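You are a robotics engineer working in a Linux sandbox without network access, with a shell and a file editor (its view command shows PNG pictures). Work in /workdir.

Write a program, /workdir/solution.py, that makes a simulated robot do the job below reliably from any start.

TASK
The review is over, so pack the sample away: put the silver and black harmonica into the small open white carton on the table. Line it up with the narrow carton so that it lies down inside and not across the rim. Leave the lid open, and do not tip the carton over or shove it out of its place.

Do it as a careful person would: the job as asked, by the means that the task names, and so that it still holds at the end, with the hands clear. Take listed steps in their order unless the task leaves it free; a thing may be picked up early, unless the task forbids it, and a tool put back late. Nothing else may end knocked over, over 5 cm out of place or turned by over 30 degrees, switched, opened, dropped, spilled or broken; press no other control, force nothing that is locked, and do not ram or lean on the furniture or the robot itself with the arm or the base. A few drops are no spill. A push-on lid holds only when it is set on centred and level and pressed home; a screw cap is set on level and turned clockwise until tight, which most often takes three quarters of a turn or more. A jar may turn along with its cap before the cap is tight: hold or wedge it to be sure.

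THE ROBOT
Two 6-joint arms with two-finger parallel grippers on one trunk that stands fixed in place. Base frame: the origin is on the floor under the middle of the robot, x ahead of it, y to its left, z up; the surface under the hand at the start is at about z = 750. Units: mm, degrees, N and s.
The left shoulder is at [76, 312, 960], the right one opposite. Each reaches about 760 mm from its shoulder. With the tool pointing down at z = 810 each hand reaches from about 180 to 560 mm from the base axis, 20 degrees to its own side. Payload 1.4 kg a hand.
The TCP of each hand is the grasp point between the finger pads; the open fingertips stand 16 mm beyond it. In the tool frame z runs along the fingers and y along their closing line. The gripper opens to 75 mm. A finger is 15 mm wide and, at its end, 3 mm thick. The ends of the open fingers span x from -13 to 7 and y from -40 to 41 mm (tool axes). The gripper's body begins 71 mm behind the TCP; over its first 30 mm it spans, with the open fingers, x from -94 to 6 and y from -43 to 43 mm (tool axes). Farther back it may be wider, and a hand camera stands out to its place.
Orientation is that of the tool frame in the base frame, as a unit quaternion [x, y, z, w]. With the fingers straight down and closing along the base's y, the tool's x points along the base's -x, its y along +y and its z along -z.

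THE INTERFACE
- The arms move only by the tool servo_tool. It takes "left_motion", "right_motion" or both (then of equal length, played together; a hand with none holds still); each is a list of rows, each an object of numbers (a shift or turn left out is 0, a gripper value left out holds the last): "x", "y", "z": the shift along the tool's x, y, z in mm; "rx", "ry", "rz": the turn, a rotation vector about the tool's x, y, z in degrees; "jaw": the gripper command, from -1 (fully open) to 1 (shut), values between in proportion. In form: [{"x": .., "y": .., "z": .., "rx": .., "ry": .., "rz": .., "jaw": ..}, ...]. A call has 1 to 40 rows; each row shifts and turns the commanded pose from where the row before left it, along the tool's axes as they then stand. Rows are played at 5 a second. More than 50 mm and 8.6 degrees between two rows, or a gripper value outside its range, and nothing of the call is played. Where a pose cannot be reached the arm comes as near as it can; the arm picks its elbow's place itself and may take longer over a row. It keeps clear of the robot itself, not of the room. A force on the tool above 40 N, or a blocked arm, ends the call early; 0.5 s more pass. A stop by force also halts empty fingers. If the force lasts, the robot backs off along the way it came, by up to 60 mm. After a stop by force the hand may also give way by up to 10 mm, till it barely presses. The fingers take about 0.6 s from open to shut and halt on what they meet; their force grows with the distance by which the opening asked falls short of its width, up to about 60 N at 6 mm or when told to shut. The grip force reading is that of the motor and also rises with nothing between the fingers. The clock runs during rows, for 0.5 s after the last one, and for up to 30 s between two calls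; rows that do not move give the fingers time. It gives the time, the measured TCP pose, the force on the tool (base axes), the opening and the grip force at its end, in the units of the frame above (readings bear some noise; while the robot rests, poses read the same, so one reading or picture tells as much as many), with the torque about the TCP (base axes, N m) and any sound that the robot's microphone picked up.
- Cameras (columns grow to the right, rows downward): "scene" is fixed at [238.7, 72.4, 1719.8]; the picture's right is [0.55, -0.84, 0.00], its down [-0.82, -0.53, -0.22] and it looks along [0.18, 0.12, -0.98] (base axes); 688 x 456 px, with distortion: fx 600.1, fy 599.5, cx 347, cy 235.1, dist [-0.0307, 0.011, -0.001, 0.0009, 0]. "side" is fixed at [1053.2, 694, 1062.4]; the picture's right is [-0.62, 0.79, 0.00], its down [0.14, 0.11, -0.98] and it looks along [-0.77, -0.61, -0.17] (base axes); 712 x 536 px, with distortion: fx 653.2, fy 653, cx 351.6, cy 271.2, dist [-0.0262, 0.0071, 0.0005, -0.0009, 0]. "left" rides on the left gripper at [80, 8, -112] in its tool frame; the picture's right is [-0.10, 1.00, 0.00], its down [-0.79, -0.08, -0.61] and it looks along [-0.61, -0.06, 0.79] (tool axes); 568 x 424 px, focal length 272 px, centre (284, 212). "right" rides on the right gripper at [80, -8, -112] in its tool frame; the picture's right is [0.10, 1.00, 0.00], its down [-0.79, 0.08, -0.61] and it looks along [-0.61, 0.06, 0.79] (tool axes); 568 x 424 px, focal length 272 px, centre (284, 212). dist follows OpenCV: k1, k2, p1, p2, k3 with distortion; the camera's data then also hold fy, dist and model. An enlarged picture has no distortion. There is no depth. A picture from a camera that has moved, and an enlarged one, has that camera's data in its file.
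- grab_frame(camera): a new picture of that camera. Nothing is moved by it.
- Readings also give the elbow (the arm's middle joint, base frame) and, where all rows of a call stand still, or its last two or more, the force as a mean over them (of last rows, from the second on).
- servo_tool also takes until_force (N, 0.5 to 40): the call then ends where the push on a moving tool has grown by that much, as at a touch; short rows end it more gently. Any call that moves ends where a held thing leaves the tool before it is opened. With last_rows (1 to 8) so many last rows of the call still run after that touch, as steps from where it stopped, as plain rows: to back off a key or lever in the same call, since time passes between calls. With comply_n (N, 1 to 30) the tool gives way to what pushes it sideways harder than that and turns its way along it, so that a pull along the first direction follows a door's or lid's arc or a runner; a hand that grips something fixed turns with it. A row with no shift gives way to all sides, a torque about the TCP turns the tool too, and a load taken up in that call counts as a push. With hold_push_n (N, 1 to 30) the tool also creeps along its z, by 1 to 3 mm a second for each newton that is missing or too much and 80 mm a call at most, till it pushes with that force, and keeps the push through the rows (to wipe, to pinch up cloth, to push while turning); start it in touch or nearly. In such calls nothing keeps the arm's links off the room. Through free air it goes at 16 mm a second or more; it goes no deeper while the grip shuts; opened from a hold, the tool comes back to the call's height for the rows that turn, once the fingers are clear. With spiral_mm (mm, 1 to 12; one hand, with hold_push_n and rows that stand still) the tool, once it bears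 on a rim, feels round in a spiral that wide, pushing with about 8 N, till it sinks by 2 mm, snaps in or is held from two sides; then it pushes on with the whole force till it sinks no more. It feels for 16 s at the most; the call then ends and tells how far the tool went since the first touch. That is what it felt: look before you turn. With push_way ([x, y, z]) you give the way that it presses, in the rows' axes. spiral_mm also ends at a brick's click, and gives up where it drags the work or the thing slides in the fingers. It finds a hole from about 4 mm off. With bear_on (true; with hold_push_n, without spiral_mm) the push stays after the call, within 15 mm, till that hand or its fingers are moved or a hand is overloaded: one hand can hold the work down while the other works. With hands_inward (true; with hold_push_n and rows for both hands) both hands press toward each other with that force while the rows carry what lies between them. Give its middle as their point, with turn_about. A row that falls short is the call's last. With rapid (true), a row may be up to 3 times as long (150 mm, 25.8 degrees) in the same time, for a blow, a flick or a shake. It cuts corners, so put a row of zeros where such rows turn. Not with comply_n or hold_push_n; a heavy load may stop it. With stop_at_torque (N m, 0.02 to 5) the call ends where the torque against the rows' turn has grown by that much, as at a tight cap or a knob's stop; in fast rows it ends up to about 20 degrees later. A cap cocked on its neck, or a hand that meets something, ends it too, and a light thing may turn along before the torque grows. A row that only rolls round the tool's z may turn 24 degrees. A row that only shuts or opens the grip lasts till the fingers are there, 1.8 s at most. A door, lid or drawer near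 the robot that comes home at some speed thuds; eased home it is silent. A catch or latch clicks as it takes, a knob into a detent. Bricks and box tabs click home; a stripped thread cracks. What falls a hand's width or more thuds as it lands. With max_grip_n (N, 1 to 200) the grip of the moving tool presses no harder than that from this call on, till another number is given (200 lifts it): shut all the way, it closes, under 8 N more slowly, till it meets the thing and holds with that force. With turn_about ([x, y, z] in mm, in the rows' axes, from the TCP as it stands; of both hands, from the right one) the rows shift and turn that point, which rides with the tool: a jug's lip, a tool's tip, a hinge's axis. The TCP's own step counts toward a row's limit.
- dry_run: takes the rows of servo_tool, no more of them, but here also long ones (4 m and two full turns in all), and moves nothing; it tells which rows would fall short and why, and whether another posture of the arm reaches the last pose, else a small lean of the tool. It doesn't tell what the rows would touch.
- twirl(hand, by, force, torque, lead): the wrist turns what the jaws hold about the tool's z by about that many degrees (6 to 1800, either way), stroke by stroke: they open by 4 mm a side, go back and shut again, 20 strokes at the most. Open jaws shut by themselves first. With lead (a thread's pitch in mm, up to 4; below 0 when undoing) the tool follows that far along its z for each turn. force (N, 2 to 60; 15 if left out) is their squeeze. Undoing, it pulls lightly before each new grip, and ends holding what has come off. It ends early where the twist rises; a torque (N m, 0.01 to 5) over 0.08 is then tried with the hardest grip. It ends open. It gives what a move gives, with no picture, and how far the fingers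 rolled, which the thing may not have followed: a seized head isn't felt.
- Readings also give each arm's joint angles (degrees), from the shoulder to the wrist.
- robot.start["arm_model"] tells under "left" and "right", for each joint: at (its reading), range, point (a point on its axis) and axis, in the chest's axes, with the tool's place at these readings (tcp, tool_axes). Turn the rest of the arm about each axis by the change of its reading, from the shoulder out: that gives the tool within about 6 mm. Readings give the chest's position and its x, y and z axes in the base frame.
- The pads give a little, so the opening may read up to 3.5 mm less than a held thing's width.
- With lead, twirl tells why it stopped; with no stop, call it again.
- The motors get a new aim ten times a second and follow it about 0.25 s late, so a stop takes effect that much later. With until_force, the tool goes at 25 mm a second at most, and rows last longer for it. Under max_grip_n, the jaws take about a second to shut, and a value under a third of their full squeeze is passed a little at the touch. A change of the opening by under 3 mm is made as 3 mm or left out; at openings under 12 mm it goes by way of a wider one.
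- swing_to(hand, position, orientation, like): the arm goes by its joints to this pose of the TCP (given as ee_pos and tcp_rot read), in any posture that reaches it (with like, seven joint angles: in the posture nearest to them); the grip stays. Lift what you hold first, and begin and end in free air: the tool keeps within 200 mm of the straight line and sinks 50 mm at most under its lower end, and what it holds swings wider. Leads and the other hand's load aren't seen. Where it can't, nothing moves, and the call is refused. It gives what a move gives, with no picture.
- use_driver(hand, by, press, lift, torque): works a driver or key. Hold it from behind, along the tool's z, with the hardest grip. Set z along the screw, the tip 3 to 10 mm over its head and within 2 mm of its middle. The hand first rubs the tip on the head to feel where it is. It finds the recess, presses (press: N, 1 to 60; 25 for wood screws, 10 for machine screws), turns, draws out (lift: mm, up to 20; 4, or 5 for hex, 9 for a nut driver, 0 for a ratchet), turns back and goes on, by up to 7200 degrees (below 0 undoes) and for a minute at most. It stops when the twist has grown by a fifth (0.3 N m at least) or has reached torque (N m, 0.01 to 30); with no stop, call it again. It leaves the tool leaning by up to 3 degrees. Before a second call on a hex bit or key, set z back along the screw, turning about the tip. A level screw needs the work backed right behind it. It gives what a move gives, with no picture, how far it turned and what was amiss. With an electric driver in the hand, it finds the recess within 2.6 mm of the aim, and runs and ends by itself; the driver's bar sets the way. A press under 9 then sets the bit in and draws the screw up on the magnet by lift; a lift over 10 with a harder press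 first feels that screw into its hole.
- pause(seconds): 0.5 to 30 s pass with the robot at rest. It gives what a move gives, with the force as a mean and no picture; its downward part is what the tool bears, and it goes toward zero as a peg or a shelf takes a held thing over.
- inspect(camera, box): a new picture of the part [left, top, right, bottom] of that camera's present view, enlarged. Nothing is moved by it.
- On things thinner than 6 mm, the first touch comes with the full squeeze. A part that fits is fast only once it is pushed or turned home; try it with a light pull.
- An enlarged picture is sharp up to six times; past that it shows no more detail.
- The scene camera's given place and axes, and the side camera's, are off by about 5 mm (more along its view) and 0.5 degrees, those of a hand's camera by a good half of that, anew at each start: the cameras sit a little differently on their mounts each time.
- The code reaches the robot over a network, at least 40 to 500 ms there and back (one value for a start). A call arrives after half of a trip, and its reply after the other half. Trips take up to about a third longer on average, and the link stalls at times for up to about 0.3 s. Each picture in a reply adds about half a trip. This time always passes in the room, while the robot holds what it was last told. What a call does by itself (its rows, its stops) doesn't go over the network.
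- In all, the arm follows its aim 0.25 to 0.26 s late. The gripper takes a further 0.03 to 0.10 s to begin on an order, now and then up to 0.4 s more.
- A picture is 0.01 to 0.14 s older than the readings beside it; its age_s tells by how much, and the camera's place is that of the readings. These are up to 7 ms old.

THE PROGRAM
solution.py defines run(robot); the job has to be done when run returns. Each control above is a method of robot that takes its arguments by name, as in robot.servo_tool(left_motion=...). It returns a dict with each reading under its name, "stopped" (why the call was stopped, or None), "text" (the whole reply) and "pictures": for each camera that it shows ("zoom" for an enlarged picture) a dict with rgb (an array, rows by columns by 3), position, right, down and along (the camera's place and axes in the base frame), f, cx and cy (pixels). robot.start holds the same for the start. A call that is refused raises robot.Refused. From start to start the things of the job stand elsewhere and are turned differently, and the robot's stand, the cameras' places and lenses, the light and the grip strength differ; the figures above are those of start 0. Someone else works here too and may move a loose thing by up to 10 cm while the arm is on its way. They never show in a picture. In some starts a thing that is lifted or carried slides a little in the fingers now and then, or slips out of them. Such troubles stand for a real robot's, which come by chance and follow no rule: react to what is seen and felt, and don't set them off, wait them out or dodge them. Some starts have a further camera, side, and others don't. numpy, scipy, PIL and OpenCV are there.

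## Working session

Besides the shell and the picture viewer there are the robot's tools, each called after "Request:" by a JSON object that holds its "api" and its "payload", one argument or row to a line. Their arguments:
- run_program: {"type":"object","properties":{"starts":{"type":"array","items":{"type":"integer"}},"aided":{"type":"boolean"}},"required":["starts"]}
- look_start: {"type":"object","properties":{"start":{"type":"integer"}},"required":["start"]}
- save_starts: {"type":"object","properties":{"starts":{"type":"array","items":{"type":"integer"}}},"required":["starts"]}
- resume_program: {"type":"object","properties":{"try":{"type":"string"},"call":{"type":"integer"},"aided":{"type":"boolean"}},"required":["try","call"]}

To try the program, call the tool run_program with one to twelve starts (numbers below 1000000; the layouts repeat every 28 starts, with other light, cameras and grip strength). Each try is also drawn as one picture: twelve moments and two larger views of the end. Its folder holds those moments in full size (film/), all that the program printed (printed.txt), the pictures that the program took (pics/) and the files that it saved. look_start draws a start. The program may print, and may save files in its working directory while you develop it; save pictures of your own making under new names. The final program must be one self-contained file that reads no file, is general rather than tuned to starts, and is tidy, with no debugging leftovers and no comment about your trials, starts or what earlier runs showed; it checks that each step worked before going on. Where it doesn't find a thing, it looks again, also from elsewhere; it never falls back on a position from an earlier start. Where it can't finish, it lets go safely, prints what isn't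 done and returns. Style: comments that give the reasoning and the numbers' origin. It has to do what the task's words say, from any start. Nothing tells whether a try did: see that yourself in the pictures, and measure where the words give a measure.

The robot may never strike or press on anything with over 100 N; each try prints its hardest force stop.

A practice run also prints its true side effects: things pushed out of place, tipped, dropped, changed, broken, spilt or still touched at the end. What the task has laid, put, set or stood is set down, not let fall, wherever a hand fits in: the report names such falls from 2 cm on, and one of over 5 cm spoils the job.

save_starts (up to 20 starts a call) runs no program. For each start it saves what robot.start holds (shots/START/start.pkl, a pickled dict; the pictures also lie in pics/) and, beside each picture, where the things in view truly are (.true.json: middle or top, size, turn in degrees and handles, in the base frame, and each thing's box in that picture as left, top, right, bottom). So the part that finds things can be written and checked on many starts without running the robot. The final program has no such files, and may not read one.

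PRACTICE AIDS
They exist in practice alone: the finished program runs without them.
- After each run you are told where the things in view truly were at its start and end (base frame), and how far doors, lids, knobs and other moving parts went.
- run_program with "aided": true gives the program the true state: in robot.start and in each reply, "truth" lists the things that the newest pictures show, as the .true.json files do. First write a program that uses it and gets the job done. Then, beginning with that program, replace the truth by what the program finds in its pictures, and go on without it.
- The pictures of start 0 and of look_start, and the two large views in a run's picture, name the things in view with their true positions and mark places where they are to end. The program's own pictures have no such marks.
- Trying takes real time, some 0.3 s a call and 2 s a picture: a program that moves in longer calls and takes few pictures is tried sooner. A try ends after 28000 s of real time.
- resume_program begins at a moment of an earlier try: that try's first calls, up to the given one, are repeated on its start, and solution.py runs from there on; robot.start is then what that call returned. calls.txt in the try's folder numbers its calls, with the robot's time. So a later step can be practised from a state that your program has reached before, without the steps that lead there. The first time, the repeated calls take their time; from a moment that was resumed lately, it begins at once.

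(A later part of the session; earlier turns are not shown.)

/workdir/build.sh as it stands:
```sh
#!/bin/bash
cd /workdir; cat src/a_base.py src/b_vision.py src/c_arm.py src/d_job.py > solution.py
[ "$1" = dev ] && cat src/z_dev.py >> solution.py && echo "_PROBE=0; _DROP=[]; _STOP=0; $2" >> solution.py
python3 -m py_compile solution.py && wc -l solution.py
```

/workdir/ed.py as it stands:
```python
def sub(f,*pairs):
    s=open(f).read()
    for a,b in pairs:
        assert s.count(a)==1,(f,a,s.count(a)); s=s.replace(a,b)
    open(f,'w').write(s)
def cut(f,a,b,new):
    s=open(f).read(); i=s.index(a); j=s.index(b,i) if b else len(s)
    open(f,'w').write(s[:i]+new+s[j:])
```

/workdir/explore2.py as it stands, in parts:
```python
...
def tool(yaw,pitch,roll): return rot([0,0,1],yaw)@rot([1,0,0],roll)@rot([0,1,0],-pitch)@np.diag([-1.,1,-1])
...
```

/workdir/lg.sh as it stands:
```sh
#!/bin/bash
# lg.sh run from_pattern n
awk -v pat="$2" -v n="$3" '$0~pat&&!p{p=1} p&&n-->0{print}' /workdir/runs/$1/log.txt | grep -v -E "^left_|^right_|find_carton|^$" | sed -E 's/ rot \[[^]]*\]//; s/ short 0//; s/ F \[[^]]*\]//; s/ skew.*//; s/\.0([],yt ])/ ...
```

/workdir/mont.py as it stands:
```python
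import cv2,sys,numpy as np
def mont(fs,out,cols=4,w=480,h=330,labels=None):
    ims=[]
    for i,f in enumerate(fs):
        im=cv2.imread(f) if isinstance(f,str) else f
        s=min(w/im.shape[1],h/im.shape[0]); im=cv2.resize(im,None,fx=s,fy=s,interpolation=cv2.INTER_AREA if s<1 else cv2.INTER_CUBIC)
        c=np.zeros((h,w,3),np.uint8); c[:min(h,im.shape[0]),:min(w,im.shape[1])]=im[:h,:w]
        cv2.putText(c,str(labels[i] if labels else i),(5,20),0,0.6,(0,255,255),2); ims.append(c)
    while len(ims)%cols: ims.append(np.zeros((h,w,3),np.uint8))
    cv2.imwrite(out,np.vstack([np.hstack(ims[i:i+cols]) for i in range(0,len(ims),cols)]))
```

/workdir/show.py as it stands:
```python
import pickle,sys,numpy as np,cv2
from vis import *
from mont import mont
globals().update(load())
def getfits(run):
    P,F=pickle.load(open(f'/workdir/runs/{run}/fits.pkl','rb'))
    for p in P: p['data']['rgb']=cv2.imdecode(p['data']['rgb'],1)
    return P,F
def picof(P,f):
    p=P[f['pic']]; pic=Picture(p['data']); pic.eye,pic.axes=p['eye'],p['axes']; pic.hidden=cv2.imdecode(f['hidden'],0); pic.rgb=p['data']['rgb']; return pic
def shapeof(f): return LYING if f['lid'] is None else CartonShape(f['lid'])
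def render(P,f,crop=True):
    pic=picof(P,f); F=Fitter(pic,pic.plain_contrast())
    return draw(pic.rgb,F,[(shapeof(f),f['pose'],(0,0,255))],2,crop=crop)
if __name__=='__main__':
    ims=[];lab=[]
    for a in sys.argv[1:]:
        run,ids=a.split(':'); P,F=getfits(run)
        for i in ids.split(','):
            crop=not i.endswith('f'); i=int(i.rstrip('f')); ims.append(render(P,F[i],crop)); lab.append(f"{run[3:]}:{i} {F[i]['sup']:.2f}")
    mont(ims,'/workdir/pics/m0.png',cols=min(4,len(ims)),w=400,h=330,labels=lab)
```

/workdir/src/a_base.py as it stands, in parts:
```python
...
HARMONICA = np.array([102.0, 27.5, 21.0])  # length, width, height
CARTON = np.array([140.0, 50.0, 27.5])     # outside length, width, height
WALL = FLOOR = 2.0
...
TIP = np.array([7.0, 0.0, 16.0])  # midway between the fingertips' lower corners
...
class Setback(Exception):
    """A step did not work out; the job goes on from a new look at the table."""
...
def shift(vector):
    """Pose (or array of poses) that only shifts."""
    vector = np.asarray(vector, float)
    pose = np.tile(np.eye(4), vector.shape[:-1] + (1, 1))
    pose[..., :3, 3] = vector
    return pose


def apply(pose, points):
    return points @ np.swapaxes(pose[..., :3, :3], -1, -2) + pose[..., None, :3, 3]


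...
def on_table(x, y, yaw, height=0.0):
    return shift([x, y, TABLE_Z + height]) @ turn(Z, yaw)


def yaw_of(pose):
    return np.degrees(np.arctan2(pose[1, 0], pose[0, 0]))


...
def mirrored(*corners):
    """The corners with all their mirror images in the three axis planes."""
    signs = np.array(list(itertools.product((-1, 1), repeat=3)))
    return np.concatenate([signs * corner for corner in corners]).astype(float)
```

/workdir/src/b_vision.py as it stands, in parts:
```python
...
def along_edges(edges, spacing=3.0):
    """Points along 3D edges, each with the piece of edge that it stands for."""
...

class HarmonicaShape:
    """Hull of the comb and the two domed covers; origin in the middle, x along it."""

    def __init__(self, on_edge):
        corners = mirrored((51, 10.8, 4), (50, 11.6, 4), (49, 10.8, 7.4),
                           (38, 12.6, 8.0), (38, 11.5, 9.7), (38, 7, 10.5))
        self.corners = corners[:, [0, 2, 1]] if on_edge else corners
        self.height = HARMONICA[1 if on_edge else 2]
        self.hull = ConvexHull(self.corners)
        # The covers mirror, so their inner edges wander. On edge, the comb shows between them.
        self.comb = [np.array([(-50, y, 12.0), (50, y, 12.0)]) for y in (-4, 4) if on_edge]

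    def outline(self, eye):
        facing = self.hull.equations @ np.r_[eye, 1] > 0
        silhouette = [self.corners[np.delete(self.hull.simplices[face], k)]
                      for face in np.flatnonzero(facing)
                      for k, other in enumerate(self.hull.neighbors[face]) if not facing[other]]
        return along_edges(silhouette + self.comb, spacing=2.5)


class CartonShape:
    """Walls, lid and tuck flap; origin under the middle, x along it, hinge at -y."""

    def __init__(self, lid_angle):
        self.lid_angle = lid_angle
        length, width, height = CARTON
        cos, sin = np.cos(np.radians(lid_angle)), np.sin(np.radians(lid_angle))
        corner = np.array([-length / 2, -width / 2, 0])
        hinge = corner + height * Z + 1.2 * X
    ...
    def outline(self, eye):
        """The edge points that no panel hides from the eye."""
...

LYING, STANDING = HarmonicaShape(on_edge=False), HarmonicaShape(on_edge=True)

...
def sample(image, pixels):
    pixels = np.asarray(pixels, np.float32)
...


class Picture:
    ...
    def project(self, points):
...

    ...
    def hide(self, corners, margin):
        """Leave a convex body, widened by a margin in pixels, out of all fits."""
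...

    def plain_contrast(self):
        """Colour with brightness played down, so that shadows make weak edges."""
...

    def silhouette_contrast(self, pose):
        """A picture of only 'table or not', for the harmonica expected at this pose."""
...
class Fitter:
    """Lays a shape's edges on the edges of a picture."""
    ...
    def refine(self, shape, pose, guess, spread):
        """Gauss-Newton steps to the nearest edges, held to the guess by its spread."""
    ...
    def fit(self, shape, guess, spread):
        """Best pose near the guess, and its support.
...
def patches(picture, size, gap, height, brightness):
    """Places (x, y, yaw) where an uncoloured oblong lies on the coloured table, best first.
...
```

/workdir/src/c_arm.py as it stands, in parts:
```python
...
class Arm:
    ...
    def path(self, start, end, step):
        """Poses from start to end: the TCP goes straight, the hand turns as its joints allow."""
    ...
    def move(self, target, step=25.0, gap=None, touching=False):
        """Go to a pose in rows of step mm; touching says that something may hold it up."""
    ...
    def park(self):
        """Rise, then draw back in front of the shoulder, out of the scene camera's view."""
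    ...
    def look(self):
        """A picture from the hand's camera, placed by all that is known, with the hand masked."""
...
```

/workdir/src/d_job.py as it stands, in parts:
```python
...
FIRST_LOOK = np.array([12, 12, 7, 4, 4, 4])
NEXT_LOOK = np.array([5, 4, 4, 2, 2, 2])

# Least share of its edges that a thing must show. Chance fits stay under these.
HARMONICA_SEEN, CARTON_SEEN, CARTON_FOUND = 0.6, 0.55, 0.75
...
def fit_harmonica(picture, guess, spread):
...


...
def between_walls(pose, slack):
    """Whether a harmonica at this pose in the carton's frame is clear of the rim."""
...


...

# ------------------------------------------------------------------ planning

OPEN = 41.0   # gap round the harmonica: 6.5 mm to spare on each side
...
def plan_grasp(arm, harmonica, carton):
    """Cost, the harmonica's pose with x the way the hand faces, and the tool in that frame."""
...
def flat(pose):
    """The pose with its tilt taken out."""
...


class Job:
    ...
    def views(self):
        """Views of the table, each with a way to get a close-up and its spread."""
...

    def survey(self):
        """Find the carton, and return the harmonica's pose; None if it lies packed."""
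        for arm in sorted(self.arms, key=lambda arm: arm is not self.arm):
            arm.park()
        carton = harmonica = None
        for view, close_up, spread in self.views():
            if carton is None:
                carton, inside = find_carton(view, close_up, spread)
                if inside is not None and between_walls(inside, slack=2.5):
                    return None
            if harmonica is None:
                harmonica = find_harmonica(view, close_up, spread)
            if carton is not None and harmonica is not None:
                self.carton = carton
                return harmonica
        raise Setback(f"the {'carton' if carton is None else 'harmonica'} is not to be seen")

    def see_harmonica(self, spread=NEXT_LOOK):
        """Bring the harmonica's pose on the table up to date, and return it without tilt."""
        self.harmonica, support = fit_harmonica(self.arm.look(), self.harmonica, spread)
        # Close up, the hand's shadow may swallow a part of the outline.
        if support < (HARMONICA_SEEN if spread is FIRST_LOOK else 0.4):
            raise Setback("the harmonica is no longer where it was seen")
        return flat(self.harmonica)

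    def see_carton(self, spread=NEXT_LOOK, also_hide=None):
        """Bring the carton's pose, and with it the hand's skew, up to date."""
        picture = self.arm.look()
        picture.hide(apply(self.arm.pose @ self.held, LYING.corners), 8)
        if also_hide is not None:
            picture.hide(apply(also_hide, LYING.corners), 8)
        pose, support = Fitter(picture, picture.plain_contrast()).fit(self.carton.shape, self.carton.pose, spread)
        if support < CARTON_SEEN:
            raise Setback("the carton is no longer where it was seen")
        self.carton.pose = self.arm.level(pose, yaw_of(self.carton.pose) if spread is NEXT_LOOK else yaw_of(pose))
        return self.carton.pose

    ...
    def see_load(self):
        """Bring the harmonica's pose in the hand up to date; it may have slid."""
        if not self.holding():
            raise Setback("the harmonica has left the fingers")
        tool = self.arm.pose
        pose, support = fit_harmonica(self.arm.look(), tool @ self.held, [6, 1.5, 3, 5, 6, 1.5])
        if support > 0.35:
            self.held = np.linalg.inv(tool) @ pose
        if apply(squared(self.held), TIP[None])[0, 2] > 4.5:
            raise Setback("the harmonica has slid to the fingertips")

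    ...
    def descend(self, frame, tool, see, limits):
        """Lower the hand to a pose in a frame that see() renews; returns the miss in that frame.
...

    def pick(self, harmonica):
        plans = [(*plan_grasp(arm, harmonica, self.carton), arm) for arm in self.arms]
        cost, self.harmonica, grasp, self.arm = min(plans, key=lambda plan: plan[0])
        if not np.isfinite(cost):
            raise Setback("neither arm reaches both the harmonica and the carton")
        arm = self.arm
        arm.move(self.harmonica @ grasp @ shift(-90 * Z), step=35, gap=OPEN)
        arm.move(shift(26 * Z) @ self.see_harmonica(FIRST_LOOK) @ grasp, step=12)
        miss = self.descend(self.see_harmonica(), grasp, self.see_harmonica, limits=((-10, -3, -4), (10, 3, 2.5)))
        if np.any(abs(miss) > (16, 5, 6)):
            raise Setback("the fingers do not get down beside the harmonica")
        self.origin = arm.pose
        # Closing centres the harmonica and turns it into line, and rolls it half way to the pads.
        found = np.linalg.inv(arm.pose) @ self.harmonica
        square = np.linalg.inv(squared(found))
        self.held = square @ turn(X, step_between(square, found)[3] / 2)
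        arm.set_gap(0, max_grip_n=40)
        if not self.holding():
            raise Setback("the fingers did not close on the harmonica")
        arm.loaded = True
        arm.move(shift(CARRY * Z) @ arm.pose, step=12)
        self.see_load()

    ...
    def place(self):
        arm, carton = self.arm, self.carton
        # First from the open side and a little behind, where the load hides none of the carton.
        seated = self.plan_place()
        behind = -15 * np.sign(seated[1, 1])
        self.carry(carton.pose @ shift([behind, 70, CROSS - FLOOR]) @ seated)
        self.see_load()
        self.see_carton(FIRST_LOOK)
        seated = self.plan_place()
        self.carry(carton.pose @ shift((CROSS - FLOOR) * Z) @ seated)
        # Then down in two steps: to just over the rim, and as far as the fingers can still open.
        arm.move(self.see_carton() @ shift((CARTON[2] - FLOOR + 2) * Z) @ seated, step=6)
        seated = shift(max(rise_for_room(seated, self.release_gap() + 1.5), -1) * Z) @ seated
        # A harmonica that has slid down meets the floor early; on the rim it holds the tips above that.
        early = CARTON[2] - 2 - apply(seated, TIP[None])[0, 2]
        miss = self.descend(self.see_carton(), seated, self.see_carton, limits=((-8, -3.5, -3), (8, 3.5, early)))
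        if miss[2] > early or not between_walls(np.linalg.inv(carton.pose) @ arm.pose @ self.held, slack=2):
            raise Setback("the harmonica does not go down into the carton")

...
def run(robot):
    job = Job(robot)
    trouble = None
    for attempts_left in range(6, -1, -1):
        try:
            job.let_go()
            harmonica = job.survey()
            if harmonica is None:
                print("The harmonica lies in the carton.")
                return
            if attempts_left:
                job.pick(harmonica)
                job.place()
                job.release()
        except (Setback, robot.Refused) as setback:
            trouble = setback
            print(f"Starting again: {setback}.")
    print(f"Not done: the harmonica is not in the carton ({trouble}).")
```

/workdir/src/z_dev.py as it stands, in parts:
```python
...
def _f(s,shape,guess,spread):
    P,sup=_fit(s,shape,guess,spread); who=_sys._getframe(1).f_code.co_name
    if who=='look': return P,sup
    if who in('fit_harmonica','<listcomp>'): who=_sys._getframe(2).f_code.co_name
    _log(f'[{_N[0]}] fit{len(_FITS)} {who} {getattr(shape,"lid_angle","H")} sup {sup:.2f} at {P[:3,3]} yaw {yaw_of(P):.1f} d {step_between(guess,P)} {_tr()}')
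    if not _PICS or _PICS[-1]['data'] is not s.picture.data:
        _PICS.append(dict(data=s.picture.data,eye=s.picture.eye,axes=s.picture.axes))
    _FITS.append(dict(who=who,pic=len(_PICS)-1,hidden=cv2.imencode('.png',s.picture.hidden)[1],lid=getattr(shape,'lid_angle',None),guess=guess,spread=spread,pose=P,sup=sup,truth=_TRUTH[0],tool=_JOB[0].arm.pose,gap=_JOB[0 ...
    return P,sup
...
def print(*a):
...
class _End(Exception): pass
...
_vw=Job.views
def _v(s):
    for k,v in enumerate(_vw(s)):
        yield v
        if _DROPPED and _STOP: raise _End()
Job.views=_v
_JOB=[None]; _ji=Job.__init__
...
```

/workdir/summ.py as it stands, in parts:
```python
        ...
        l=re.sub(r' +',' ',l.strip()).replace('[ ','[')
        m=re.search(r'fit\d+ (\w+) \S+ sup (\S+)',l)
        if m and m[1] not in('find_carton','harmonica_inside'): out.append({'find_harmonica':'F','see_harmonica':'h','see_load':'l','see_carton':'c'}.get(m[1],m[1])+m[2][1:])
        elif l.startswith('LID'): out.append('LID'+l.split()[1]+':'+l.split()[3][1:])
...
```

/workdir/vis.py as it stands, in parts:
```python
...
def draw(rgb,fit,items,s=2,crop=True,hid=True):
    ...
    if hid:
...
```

View /workdir/pics/m0.png

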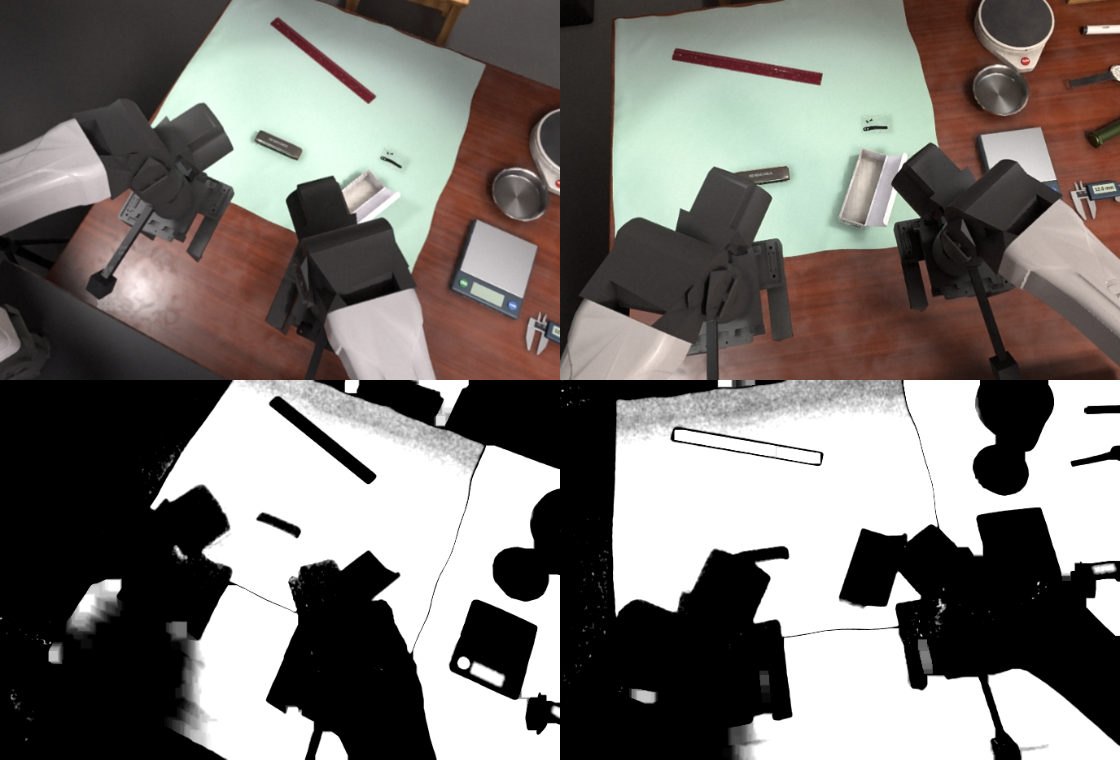

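```bash
cd /workdir; python3 - <<'E'
from ed import *
cut('src/d_job.py','# Least share of its edges','# ------------------------------------------------------------------ planning','''# Least share of its edges that a thing must show. Chance fits in a search reach 0.8 for the
# harmonica and 0.7 for the larger carton. Once a thing's place is known, less will do.
HARMONICA_FOUND, CARTON_FOUND, STILL_THERE = 0.86, 0.75, 0.55


class Thing:
    def __init__(self, shape, pose):
        self.shape, self.pose = shape, pose


class Carton(Thing):
    def clearances(self, tools, points):
        """Distance from each panel of these points that ride on the tool."""
        return self.shape.clearances(apply(np.linalg.inv(self.pose) @ tools, points))

    def encloses(self, harmonica):
        """Whether the harmonica is clear of the rim, as far as pictures tell (2.5 mm)."""
        corners = apply(np.linalg.inv(self.pose) @ harmonica.pose, harmonica.shape.corners)
        return bool(np.all(abs(corners[:, :2]) < CARTON[:2] / 2 - WALL + 2.5))


def colours_on_top(picture, pose, half_length, half_width):
    """Colours of an oblong at the level of the harmonica's top: rows run along it."""
    x, y = np.meshgrid(np.arange(-half_length, half_length + 1), np.arange(-half_width, half_width + 1))
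    return sample(picture.colour, picture.project(apply(pose, np.dstack([x, y, np.full(x.shape, 11.0)]))))


def identify_harmonica(picture, guess, spread):
    """The harmonica near this guess, lying or standing on its edge; or None."""
    fitter = Fitter(picture, picture.plain_contrast())
    shape, (pose, support) = LYING, fitter.fit(LYING, guess, spread)
    # On its edge it shows the comb, a stripe 0.2 redder than the steel. A cover varies by 0.06.
    _, green, red = colours_on_top(picture, pose, 45, 8).mean(axis=1).T
    if np.ptp(red - green) > 0.13:
        standing = shift((STANDING.height - LYING.height) / 2 * Z) @ guess
        upright, upright_support = fitter.fit(STANDING, standing, spread)
        if upright_support > support - 0.1:
            shape, pose, support = STANDING, upright, upright_support
    return Thing(shape, pose) if support > HARMONICA_FOUND else None


def find_harmonica(view, close_up, spread):
    """The harmonica on the table, or None."""
    # Either way up it covers 17 mm of width. Steel that mirrors a lamp is as light as the cloth.
    for x, y, yaw in patches(view, (97, 17), 12, 14, (-1.8, 0.1)):
        guess = on_table(x, y, yaw, LYING.height / 2)
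        found = identify_harmonica(close_up(guess), guess, spread)
        if found:
            return Thing(found.shape, on_table(*found.pose[:2, 3], yaw_of(found.pose), found.shape.height / 2))
    return None


def find_carton(view, close_up, spread):
    """The carton, and the harmonica if that shows inside it; or None for either."""
    for x, y, yaw in patches(view, (CARTON[0], 88), 8, 35, (-0.8, 0.4)):
        # Carton and open lid make one patch, 88 mm wide, with its middle 18 mm toward the lid.
        guesses = [on_table(x, y, yaw + flip) @ shift(18 * Y) for flip in (0, 180)]
        picture = close_up(guesses[0])
        fitter = Fitter(picture, picture.plain_contrast())
        fits = [fitter.fit(CartonShape(angle), guess, spread) for guess in guesses for angle in (110, 140)]
        shape, pose, support = fit_lid(fitter, max(fits, key=lambda fit: fit[1])[0], spread / 2)
        if support > CARTON_FOUND:
            carton = Carton(shape, on_table(*pose[:2, 3], yaw_of(pose)))
            inside = look_inside(picture, pose)
            if inside:
                inside.pose = carton.pose @ np.linalg.inv(pose) @ inside.pose
            return carton, inside if inside and carton.encloses(inside) else None
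    return None, None


def fit_lid(fitter, pose, spread):
    """Shape, pose and support of the carton with the lid angle that fits best."""
    shapes = [CartonShape(angle) for angle in range(90, 151, 5)]
    poses = [fitter.refine(shape, pose, pose, spread) for shape in shapes]
    return max(zip(shapes, poses, map(fitter.support, shapes, poses)), key=lambda fit: fit[2])


def look_inside(picture, carton_pose):
    """The harmonica, if it shows in the carton."""
    guess = carton_pose @ shift((FLOOR + LYING.height / 2) * Z)
    # Log brightness varies by under 0.8 over the bare floor; steel and shadow give over 1.3.
    if np.ptp(np.percentile(colours_on_top(picture, guess, 54, 16)[..., 0], (5, 95))) < 0.9:
        return None
    return identify_harmonica(picture, guess, [12, 6, 1, 2, 2, 4])


def follow_harmonica(picture, guess, spread):
    """Pose and support of the lying harmonica close up, where its inner edges would mislead."""
    return Fitter(picture, picture.silhouette_contrast(guess)).fit(LYING, guess, spread)


''')
cut('src/d_job.py','    def survey(self):','    def see_carton(','''    def survey(self):
        """Find the carton, and return the harmonica."""
        for arm in sorted(self.arms, key=lambda arm: arm is not self.arm):
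            arm.park()
        carton = harmonica = None
        for view, close_up, spread in self.views():
            if not carton:
                carton, inside = find_carton(view, close_up, spread)
                harmonica = inside or harmonica
            if carton:
                view.hide(apply(carton.pose, carton.shape.points), 0)
            harmonica = harmonica or find_harmonica(view, close_up, spread)
            if carton and harmonica:
                self.carton = carton
                return harmonica
        raise Setback(f"the {'harmonica' if carton else 'carton'} is not to be seen")

    def see_harmonica(self, spread=NEXT_LOOK):
        """Bring the pose of the harmonica up to date, and return it without tilt."""
        harmonica, picture = self.harmonica, self.arm.look()
        if harmonica.shape is LYING:
            harmonica.pose, support = follow_harmonica(picture, harmonica.pose, spread)
        else:
            harmonica.pose, support = Fitter(picture, picture.plain_contrast()).fit(STANDING, harmonica.pose, spread)
        # Close up, the hand's shadow may swallow a part of the outline.
        if support < (STILL_THERE if spread is FIRST_LOOK else 0.4):
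            raise Setback("the harmonica is no longer where it was seen")
        return flat(harmonica.pose)

''')
cut('src/d_job.py','    def pick(self','        miss = self.descend(self.see_harmonica()','''    def choose_arm(self, rise=0.0):
        """Choose the arm and its pose, in the harmonica's frame, for a grip that much higher."""
        plans = [(*plan_grasp(arm, shift(rise * Z) @ self.harmonica.pose, self.carton), arm) for arm in self.arms]
        cost, pose, grasp, self.arm = min(plans, key=lambda plan: plan[0])
        if not np.isfinite(cost):
            raise Setback("neither arm reaches both the harmonica and the carton")
        self.harmonica.pose = shift(-rise * Z) @ pose
        return grasp

    def approach(self, tool):
        """Stop 90 mm back for a first look, then 26 mm over a pose in the harmonica's frame."""
        self.arm.move(self.harmonica.pose @ tool @ shift(-90 * Z), step=35, gap=OPEN)
        self.arm.move(shift(26 * Z) @ self.see_harmonica(FIRST_LOOK) @ tool, step=12)

    def lay_flat(self):
        """Roll the harmonica off its edge with the shut fingertips on its top, away from the wall."""
        grasp = self.choose_arm(rise=20)
        touch = shift(STANDING.height / 2 * Z - apply(grasp, TIP[None])[0]) @ grasp
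        inside = self.carton.encloses(self.harmonica)
        outward = np.sign((self.harmonica.pose - self.carton.pose)[:3, 3] @ self.harmonica.pose[:3, 1])
        self.approach(touch)
        frame = self.see_harmonica()
        self.arm.move(frame @ shift(10 * Z) @ touch, step=4, gap=0)
        # The arm gives about 1 mm for each newton. The harmonica tips after some 10 mm.
        for across in (0, -18 * outward if inside else 18 * outward):
            self.arm.move(frame @ shift([0, across, -5]) @ touch, step=4, touching=True)

    def pick(self):
        grasp = self.choose_arm()
        arm = self.arm
        self.approach(grasp)
''')
sub('src/d_job.py',
("found = np.linalg.inv(arm.pose) @ self.harmonica\n","found = np.linalg.inv(arm.pose) @ self.harmonica.pose\n"),
("pose, support = fit_harmonica(self.arm.look(), tool @ self.held","pose, support = follow_harmonica(self.arm.look(), tool @ self.held"),
("support < CARTON_SEEN","support < STILL_THERE"),
("not between_walls(np.linalg.inv(carton.pose) @ arm.pose @ self.held, slack=2)","not carton.encloses(Thing(LYING, arm.pose @ self.held))"),
('''        """Find the carton, and return the harmonica."""''','''        """Find the carton and the harmonica."""'''),
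("""                self.carton = carton
                return harmonica
""","""                self.carton, self.harmonica = carton, harmonica
                return
"""),
("""            harmonica = job.survey()
            if harmonica is None:
                print("The harmonica lies in the carton.")
                return
            if attempts_left:
                job.pick(harmonica)
""","""            job.survey()
            if job.harmonica.shape is STANDING:
                trouble = "it stands on its edge"
                if attempts_left:
                    job.lay_flat()
            elif job.carton.encloses(job.harmonica):
                print("The harmonica lies in the carton.")
                return
            elif attempts_left:
                job.pick()
"""),
("the harmonica is not in the carton ({trouble})","the harmonica does not lie in the carton ({trouble})"))
sub('src/z_dev.py',("if who in('fit_harmonica','<listcomp>')","if who in('follow_harmonica','identify_harmonica','<listcomp>')"),
('{getattr(shape,"lid_angle","H")}','{getattr(shape,"lid_angle","S" if shape is STANDING else "H")}'),
("lid=getattr(shape,'lid_angle',None),","lid=getattr(shape,'lid_angle',None),standing=shape is STANDING,"),
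("""def _v(s):
    for k,v in enumerate(_vw(s)):
        yield v
        if _DROPPED and _STOP: raise _End()
""","""def _v(s):
    for k,v in enumerate(_vw(s)):
        if k>=_SKIP: yield v
        if _DROPPED and _STOP: raise _End()
"""))
sub('show.py',("return LYING if f['lid'] is None","return STANDING if f.get('standing') else LYING if f['lid'] is None"))
sub('summ.py',(r"fit\d+ (\w+) \S+ sup (\S+)",r"fit\d+ (\w+) \S+ sup (\S+)"),("not in('find_carton','harmonica_inside'): out.append({","not in('find_carton',): out.append(('S' if ' S sup' in l else '')+{'look_inside':'in',"))
sub('build.sh',("_STOP=0;","_STOP=0; _SKIP=0;"))
E
./build.sh dev "_DROP=[15,25,30,35,42]"
```

```text
1192 solution.py
```

Request:
{"api": "run_program", "payload": {
  "starts": [35],
  "aided": true
}}

```text
start 35: the program ran to its end; ended at 160 s after 99 calls; force stops 0; side effects: none; picture: runs/017_start35/film.png
truly, at the start (base frame, mm): harmonica middle [600.0, 130.0, 761.0], turned -90.0 degrees; carton middle [550.0, -53.0, 765.0], turned -26.0 degrees; small carton lid middle [530.0, -93.0, 797.0], turned to 140.0 degrees (shut 0.0, open 150.0); scale power button middle [494.0, -304.0, 768.0], slid to -0.0 (shut 0.0, open 2.0); tare button middle [494.0, -396.0, 768.0], slid to -0.0 (shut 0.0, open 2.0); digital scale middle [550.0, -350.0, 760.0], turned -90.0 degrees; pocket clip middle [673.0, -98.0, 752.0], turned -94.0 degrees; zip bag middle [680.0, -103.0, 754.0], its own corners [[665.0, -69.0, 752.0], [657.0, -131.0, 754.0], [697.0, -135.0, 755.0], [703.0, -73.0, 755.0]], 100% lying open; calliper slider middle [483.0, -494.0, 757.0], slid to 12.0 (shut 0.0, open 145.0)
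truly, at the end (base frame, mm): harmonica middle [636.0, 60.0, 761.0], turned -99.0 degrees; carton middle [537.0, -77.0, 765.0], turned -24.0 degrees; scale power button middle [494.0, -304.0, 768.0], slid to -0.0 (shut 0.0, open 2.0); tare button middle [494.0, -396.0, 768.0], slid to -0.0 (shut 0.0, open 2.0); calliper slider middle [483.0, -494.0, 757.0], slid to 12.0 (shut 0.0, open 145.0); digital scale middle [550.0, -350.0, 760.0], turned -90.0 degrees; small carton lid middle [519.0, -118.0, 797.0], turned to 140.1 degrees (shut 0.0, open 150.0); digital calliper middle [474.0, -551.0, 754.0], turned -90.0 degrees
truly, parts that move: small carton lid turns from 0 (shut) to 150 (open) degrees: 140 at the start, 140 to 140.1 on the way, 140.1 at the end; scale power button slides from 0 (shut) to 2 (open) mm: -0 at the start, -0 to -0 on the way, -0 at the end; tare button slides from 0 (shut) to 2 (open) mm: -0 at the start, -0 to -0 on the way, -0 at the end; calliper slider slides from 0 (shut) to 145 (open) mm: 12 at the start, 12 to 12 on the way, 12 at the end; turntable button slides from 0 (shut) to 2 (open) mm: -0 at the start, -0 to -0 on the way, -0 at the end
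DROP 25 H[566.0, -8.0, 765.0]y-23.0t90 C[537.0, -77.0, 765.0]y-24.0t0
Starting again: dropped on purpose.
Starting again: the harmonica is no longer where it was seen.
Starting again: the harmonica is no longer where it was seen.
Starting again: the harmonica is no longer where it was seen.
Starting again: the harmonica is no longer where it was seen.
Not done: the harmonica does not lie in the carton (the harmonica is no longer where it was seen).
```

```bash
cd /workdir; ./lg.sh 017_start35 "DROP" 45 | grep -v park | cut -c1-150; python3 summ.py 017 | cut -c500-
```

```text
DROP 25 H[566, -8, 765]y-23t90 C[537, -77, 765]y-24t0
SETBACK dropped on purpose
PRINT Starting again: dropped on purpose.
LID 140 sup 0.94 at [536.5 -83.6 745.5] yaw -23.7
[26] fit15 find_harmonica H sup 0.53 at [564.2 -22.8 761.9] yaw 157.5 d [-2.2 7.6 0.4 0. -0. 1.5] H[566, -8, 765]y-23t90 C[537, -77, 765]y-24t0
[26] fit16 find_harmonica S sup 0.79 at [564.6 -12.7 764. ] yaw 156.7 d [1.5 -1.8 -0.7 -0. -0. 0.7] H[566, -8, 765]y-23t90 C[537, -77, 765]y-24t0
[27] fit17 find_harmonica H sup 0.55 at [491.1 -651.5 766.9] yaw 93.1 d [-8.9 2.4 5.4 -0. -0.1 -14.9] H[566, -8, 765]y-23t90 C[537, -77, 765]y-24t0
[27] fit18 find_harmonica S sup 0.59 at [488.4 -651.6 769.9] yaw 93.4 d [-8.2 4.9 5.1 -0. -0.1 -14.6] H[566, -8, 765]y-23t90 C[537, -77, 765]y-24t0
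[28] fit19 find_harmonica H sup 0.56 at [489.8 -549.7 747.4] yaw 96.6 d [27.1 -7.7 -14.1 0.1 0.1 0.6] H[566, -8, 765]y-23t90 C[537, -77, 765]y-24t0
[28] fit20 find_harmonica S sup 0.59 at [489.6 -558.2 753.2] yaw 89.1 d [18.7 -6.6 -11.6 -0.2 -0. -6.9] H[566, -8, 765]y-23t90 C[537, -77, 765]y-24t0
[29] fit21 find_harmonica H sup 0.34 at [470.8 -490.3 765.5] yaw 117.1 d [-5.1 4.8 4. -0. 0.1 -8.9] H[566, -8, 765]y-23t90 C[537, -77, 765]y-24t0
[29] fit22 find_harmonica S sup 0.27 at [463.5 -493. 767.7] yaw 117 d [-3.1 12.2 3. -0. -0. -9. ] H[566, -8, 765]y-23t90 C[537, -77, 765]y-24t0
[31] fit23 find_harmonica H sup 0.78 at [554. -19.3 754.7] yaw 160.9 d [2.8 -7.9 -6.8 0. 0. -1.1] H[566, -8, 765]y-23t90 C[537, -77, 765]y-24t0
[31] fit24 find_harmonica S sup 0.93 at [554. -21.6 754. ] yaw 157.1 d [2. -5.7 -10.7 0. 0.1 -4.9] H[566, -8, 765]y-23t90 C[537, -77, 765]y-24t0
plan left cost 1.4 yaw -23 tips [0. 0. -5.] pitch 30 roll 0
plan right cost 1.1 yaw -23 tips [0. 0. -5.] pitch 30 roll 6
[32] t50 approach [506.9 -12.5 873.3] miss [0.8 2.1 -0.4] gap 40.9
[33] fit25 harmonica S sup 0.80 at [573.9 9.1 772.7] yaw -23.4 d [6.4 36.1 7.9 0.8 -0.3 -0.4] H[566, -8, 765]y-23t90 C[537, -77, 765]y-24t0
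[34] t54 approach [571.4 8.2 829.7] short 8 miss [2.9 0.5 7.6] gap 40.9
[35] fit26 harmonica S sup 0.33 at [581.5 22.9 779.7] yaw -22.1 d [1.6 15.8 6.8 -0.8 -0.4 1.2] H[566, -8, 765]y-23t90 C[537, -77, 765]y-24t0
SETBACK the harmonica is no longer where it was seen
PRINT Starting again: the harmonica is no longer where it was seen.
LID 140 sup 0.93 at [536.4 -83.4 746.9] yaw -23.6
[40] fit31 find_harmonica H sup 0.52 at [564.2 -21. 762. ] yaw 155.9 d [-1.5 5.9 0.5 0. -0. -0.1] H[566, -8, 765]y-23t90 C[537, -77, 765]y-24t0
[40] fit32 find_harmonica S sup 0.79 at [564.6 -12.2 764. ] yaw 157.1 d [1.7 -2.3 -0.7 -0.1 0. 1.1] H[566, -8, 765]y-23t90 C[537, -77, 765]y-24t0
[41] fit33 find_harmonica H sup 0.54 at [491.3 -653.2 768.4] yaw 94 d [-10.6 2.7 6.9 0. -0.1 -14. ] H[566, -8, 765]y-23t90 C[537, -77, 765]y-24t0
[41] fit34 find_harmonica S sup 0.58 at [488.2 -647. 766.6] yaw 92.7 d [-3.8 3.7 1.8 -0.1 -0. -15.3] H[566, -8, 765]y-23t90 C[537, -77, 765]y-24t0
[42] fit35 find_harmonica H sup 0.51 at [479.1 -585.8 763.8] yaw 90.4 d [-5.2 6.8 2.3 -0. -0. -5.6] H[566, -8, 765]y-23t90 C[537, -77, 765]y-24t0
[42] fit36 find_harmonica S sup 0.55 at [480.5 -566.5 753.5] yaw 90.1 d [13.9 3.4 -11.2 0.1 -0.1 -5.9] H[566, -8, 765]y-23t90 C[537, -77, 765]y-24t0
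[43] fit37 find_harmonica H sup 0.33 at [470.5 -490.3 765.8] yaw 118.9 d [-4.9 5. 4.3 0. 0.1 -7.1] H[566, -8, 765]y-23t90 C[537, -77, 765]y-24t0
[43] fit38 find_harmonica S sup 0.28 at [464.5 -492.7 767.4] yaw 115.7 d [-3.3 11.3 2.7 -0.1 -0. -10.3] H[566, -8, 765]y-23t90 C[537, -77, 765]y-24t0
[45] fit39 find_harmonica H sup 0.77 at [554.3 -18.6 754.8] yaw 161.4 d [2.6 -8.6 -6.7 0. -0.1 -0.6] H[566, -8, 765]y-23t90 C[537, -77, 765]y-24t0
[45] fit40 find_harmonica S sup 0.93 at [553.7 -21.2 754. ] yaw 157.1 d [2.4 -5.9 -10.7 0. 0.1 -4.9] H[566, -8, 765]y-23t90 C[537, -77, 765]y-24t0
p30 r3) Sh.79 Sh.34 !!SETBACK the harmonica is no longer where it was seen!! LID140:.94 F.53 SF.80 F.44 SF.58 F.34 SF.31 F.65 SF.60 F.78 SF.94 L1.4(p30 r0) R1.1(p30 r3) Sh.78 Sh.32 !!SETBACK the harmonica is no longer where it was seen!! LID140:.95 F.53 SF.80 F.49 SF.58 F.51 SF.59 F.56 F.80 SF.95 L1.4(p30 r0) R1.2(p30 r6) Sh.80 Sh.36 !!SETBACK the harmonica is no longer where it was seen!! LID140:.96 F.00 => Not done: the harmonica 
```

```bash
cd /workdir; python3 show.py 017_start35:15,16,24,25,26; ./lg.sh 017_start35 "carry" 12 | cut -c1-150
```

```text
[16] t28 carry [562.6 12.6 820.6] miss [-1.6 1.3 -2.6] gap 27.5
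[17] fit9 load H sup 0.73 at [560.3 15.1 809.4] yaw -26.7 d [-0.3 0.3 0.9 -0.5 1.7 -0.1] H[560, 25, 800]y-28t1 C[550, -53, 765]y-26t0
[18] fit10 carton 140 sup 0.93 at [555.1 -67.8 765.4] yaw -24.2 d [9.2 -5.6 14.4 -3.6 -3.7 1.6] H[560, 25, 800]y-28t1 C[550, -53, 765]y-26t0
seat [0. 0. 15.2] tips [3.5 0. -8.8] pitch 31 cock [0. 0.8 -0. -4. 0. -0.4]
[19] t30 _c [564.5 -40.7 827.8] miss [-1.3 -0.5 -0.6] gap 27.5
[20] set_gap 45 -> 44.4 f 0.1
DROP 25 H[566, -8, 765]y-23t90 C[537, -77, 765]y-24t0
SETBACK dropped on purpose
PRINT Starting again: dropped on purpose.
[22] t34 park [565. -42.7 881. ] miss [-1.1 1.2 -1.5] gap 44.4
[23] t38 park [260. 321.1 1000.1] miss [-4.1 0.2 2.1] gap 74.5
```

View /workdir/pics/m0.png

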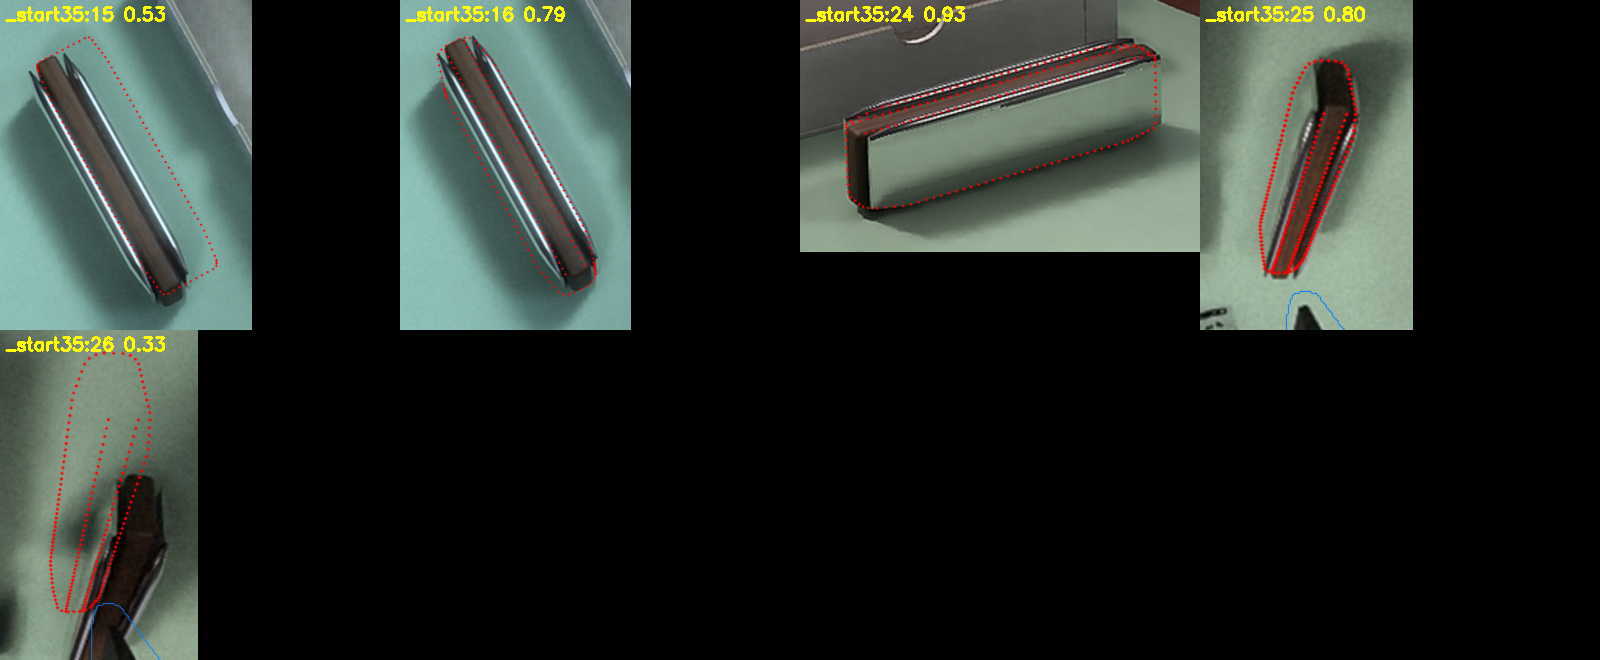

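```bash
cd /workdir; python3 - <<'E'
from ed import *
cut('src/b_vision.py','class HarmonicaShape:','class CartonShape:','''class LyingShape:
    """Hull of the harmonica's comb and two domed covers; origin in the middle, x along it."""

    height = HARMONICA[2]
    corners = mirrored((51, 10.8, 4), (50, 11.6, 4), (49, 10.8, 7.4),
                       (38, 12.6, 8.0), (38, 11.5, 9.7), (38, 7, 10.5))
    hull = ConvexHull(corners)

    def outline(self, eye):
        # Only the silhouette is used: the covers mirror, so inner edges wander.
        facing = self.hull.equations @ np.r_[eye, 1] > 0
        edges = [np.delete(self.hull.simplices[face], k)
                 for face in np.flatnonzero(facing)
                 for k, other in enumerate(self.hull.neighbors[face]) if not facing[other]]
        return along_edges(self.corners[np.array(edges)], spacing=2.5)


class StandingShape:
    """The harmonica on its edge. The covers then mirror the cloth; only the comb shows well."""

    height = HARMONICA[1]
    corners = LyingShape.corners[:, [0, 2, 1]]

    def outline(self, eye):
        top = np.array([(-51, -4.5, 13), (51, -4.5, 13), (51, 4.5, 13), (-51, 4.5, 13)])
        edges = list(zip(top, np.roll(top, 1, axis=0)))
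        for a, b in (top[[0, 3]], top[[1, 2]]):
            if eye[0] / a[0] > 1:  # this end faces the eye
                edges += [(a, a - 26 * Z), (b, b - 26 * Z), (a - 26 * Z, b - 26 * Z)]
        return along_edges(edges, spacing=2.0)


''')
sub('src/b_vision.py',("HarmonicaShape(on_edge=False), HarmonicaShape(on_edge=True)","LyingShape(), StandingShape()"))
cut('src/d_job.py','def identify_harmonica(','def find_harmonica(','''def fit_standing(picture, guess, spread):
    # The comb is the only red part, so red against green shows its edges alone.
    return Fitter(picture, picture.colour[..., 2:] - picture.colour[..., 1:2]).fit(STANDING, guess, spread)


def identify_harmonica(picture, guess, spread):
    """The harmonica near a guess for it lying, be it lying or standing on its edge; or None."""
    pose, _ = fit_standing(picture, shift((STANDING.height - LYING.height) / 2 * Z) @ guess, spread)
    # The comb is a stripe 0.2 redder than the steel on both sides of it. A cover varies by 0.06.
    _, green, red = colours_on_top(picture, pose, 45, 8).mean(axis=1).T
    redness = red - green
    if redness[6:-6].mean() - max(redness[:2].mean(), redness[-2:].mean()) > 0.1:
        return Thing(STANDING, pose)
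    pose, support = Fitter(picture, picture.plain_contrast()).fit(LYING, guess, spread)
    return Thing(LYING, pose) if support > HARMONICA_FOUND else None


''')
sub('src/d_job.py',("Fitter(picture, picture.plain_contrast()).fit(STANDING, harmonica.pose, spread)","fit_standing(picture, harmonica.pose, spread)"),("np.full(x.shape, 11.0)","np.full(x.shape, 12.0)"))
E
cat > t_edge.py <<'E'
from t_fing import *
from multiprocessing import Pool
np.set_printoptions(precision=2,suppress=True)
def go(run):
    P,F=getfits(run); out=[]; done=[]
    for i,f in enumerate(F):
        if not f['truth']: continue
        hand=f['who']=='see_harmonica' and f.get('standing')
        if not hand and (f['who'] not in('find_harmonica','harmonica_inside','look_inside') or f.get('standing')): continue
        pic=picof(P,f); key=np.r_[f['guess'][:2,3],pic.eye]
        if any(abs(key-k).max()<4 for k in done): continue
        done.append(key)
        T={t['name']:t for t in f['truth']}
        true='harmonica' in T and np.hypot(*(np.array(T['harmonica']['centre'])-f['guess'][:3,3])[:2])<40
        kind='none' if not true else 'edge' if T['harmonica']['tilt']==90 else 'flat'
        pose,s=fit_standing(pic,shift(3.25*Z)@f['guess'],FIRST_LOOK if hand else f['spread'])
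        _, green, red = colours_on_top(pic, pose, 45, 8).mean(axis=1).T; r=red-green
        st=r[6:-6].mean() - max(r[:2].mean(), r[-2:].mean())
        im=draw(pic.rgb,Fitter(pic,pic.plain_contrast()),[(STANDING,pose,(0,255,255))],2) if kind=='edge' or st>0.08 else None
        out.append((run[9:]+f':{i}',kind,s,st,im))
    return out
runs=sorted(os.path.basename(d) for d in glob.glob('runs/01[0-9]_start*'))
with Pool(2) as p: R=sum(p.map(go,runs),[])
for k in('none','flat','edge'):
    v=np.array([r[2:4] for r in R if r[1]==k]); print(k,len(v),np.percentile(v,(0,50,90,100),axis=0).T.tolist().__repr__()[:0],np.percentile(v,(0,50,90,100),axis=0).T.ravel())
R=[r for r in R if r[4] is not None][:18]
mont([r[4] for r in R],'/workdir/pics/m0.png',cols=6,w=260,h=280,labels=[f'{r[0]} {r[1]} {r[2]:.2f} {r[3]:.2f}' for r in R])
E
OMP_NUM_THREADS=1 python3 t_edge.py
```

```text
none 108  [ 0.04  0.47  0.58  0.95 -0.52 -0.02  0.    0.16]
flat 40  [ 0.28  0.53  0.57  0.72 -0.05  0.    0.03  0.03]
edge 10  [0.66 0.87 0.92 0.92 0.03 0.22 0.26 0.26]
```

View /workdir/pics/m0.png

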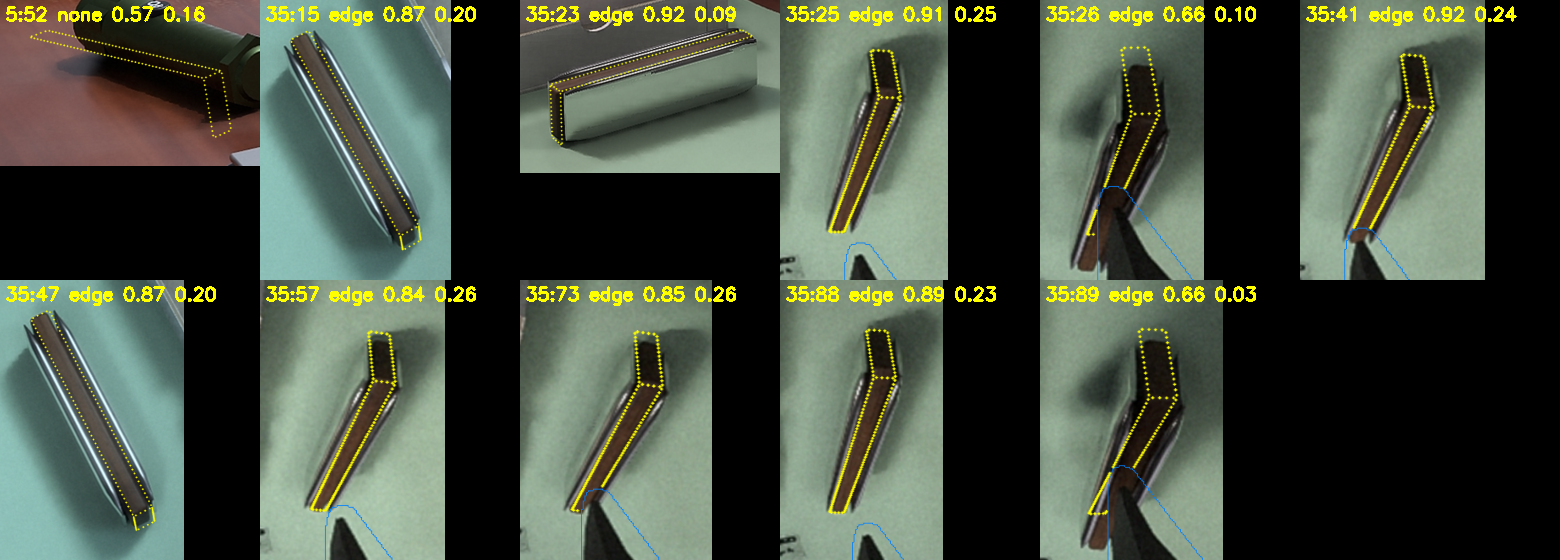

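```bash
cd /workdir; python3 - <<'E'
from ed import *
sub('src/d_job.py',("    pose, _ = fit_standing(","    pose, support = fit_standing("),
("    if redness[6:-6].mean() - max(redness[:2].mean(), redness[-2:].mean()) > 0.1:","    if support > 0.65 and redness[6:-6].mean() - max(redness[:2].mean(), redness[-2:].mean()) > 0.08:"))
sub('t_edge.py',("        if any(abs(key-k).max()<4 for k in done): continue\n","        if 'inside' not in f['who']: continue\n"),("glob.glob('runs/01[0-9]_start*')","['011_start12','012_start7','016_start38']"))
E
OMP_NUM_THREADS=1 python3 t_edge.py 2>&1 | tail -3;  sed -i "s/    v=np.array(\[r\[2:4\]/    if k=='flat': continue\n&/" t_edge.py; OMP_NUM_THREADS=1 python3 t_edge.py; ./build.sh dev "_DROP=[15,25,30,35,42]"
```

```text
    slices_having_nans = np.isnan(arr[-1, ...])
                                  ~~~^^^^^^^^^
IndexError: index -1 is out of bounds for axis 0 with size 0
none 2  [ 0.51  0.52  0.53  0.54 -0.01 -0.   -0.    0.  ]
edge 2  [0.86 0.87 0.89 0.89 0.21 0.21 0.21 0.21]
1207 solution.py
```

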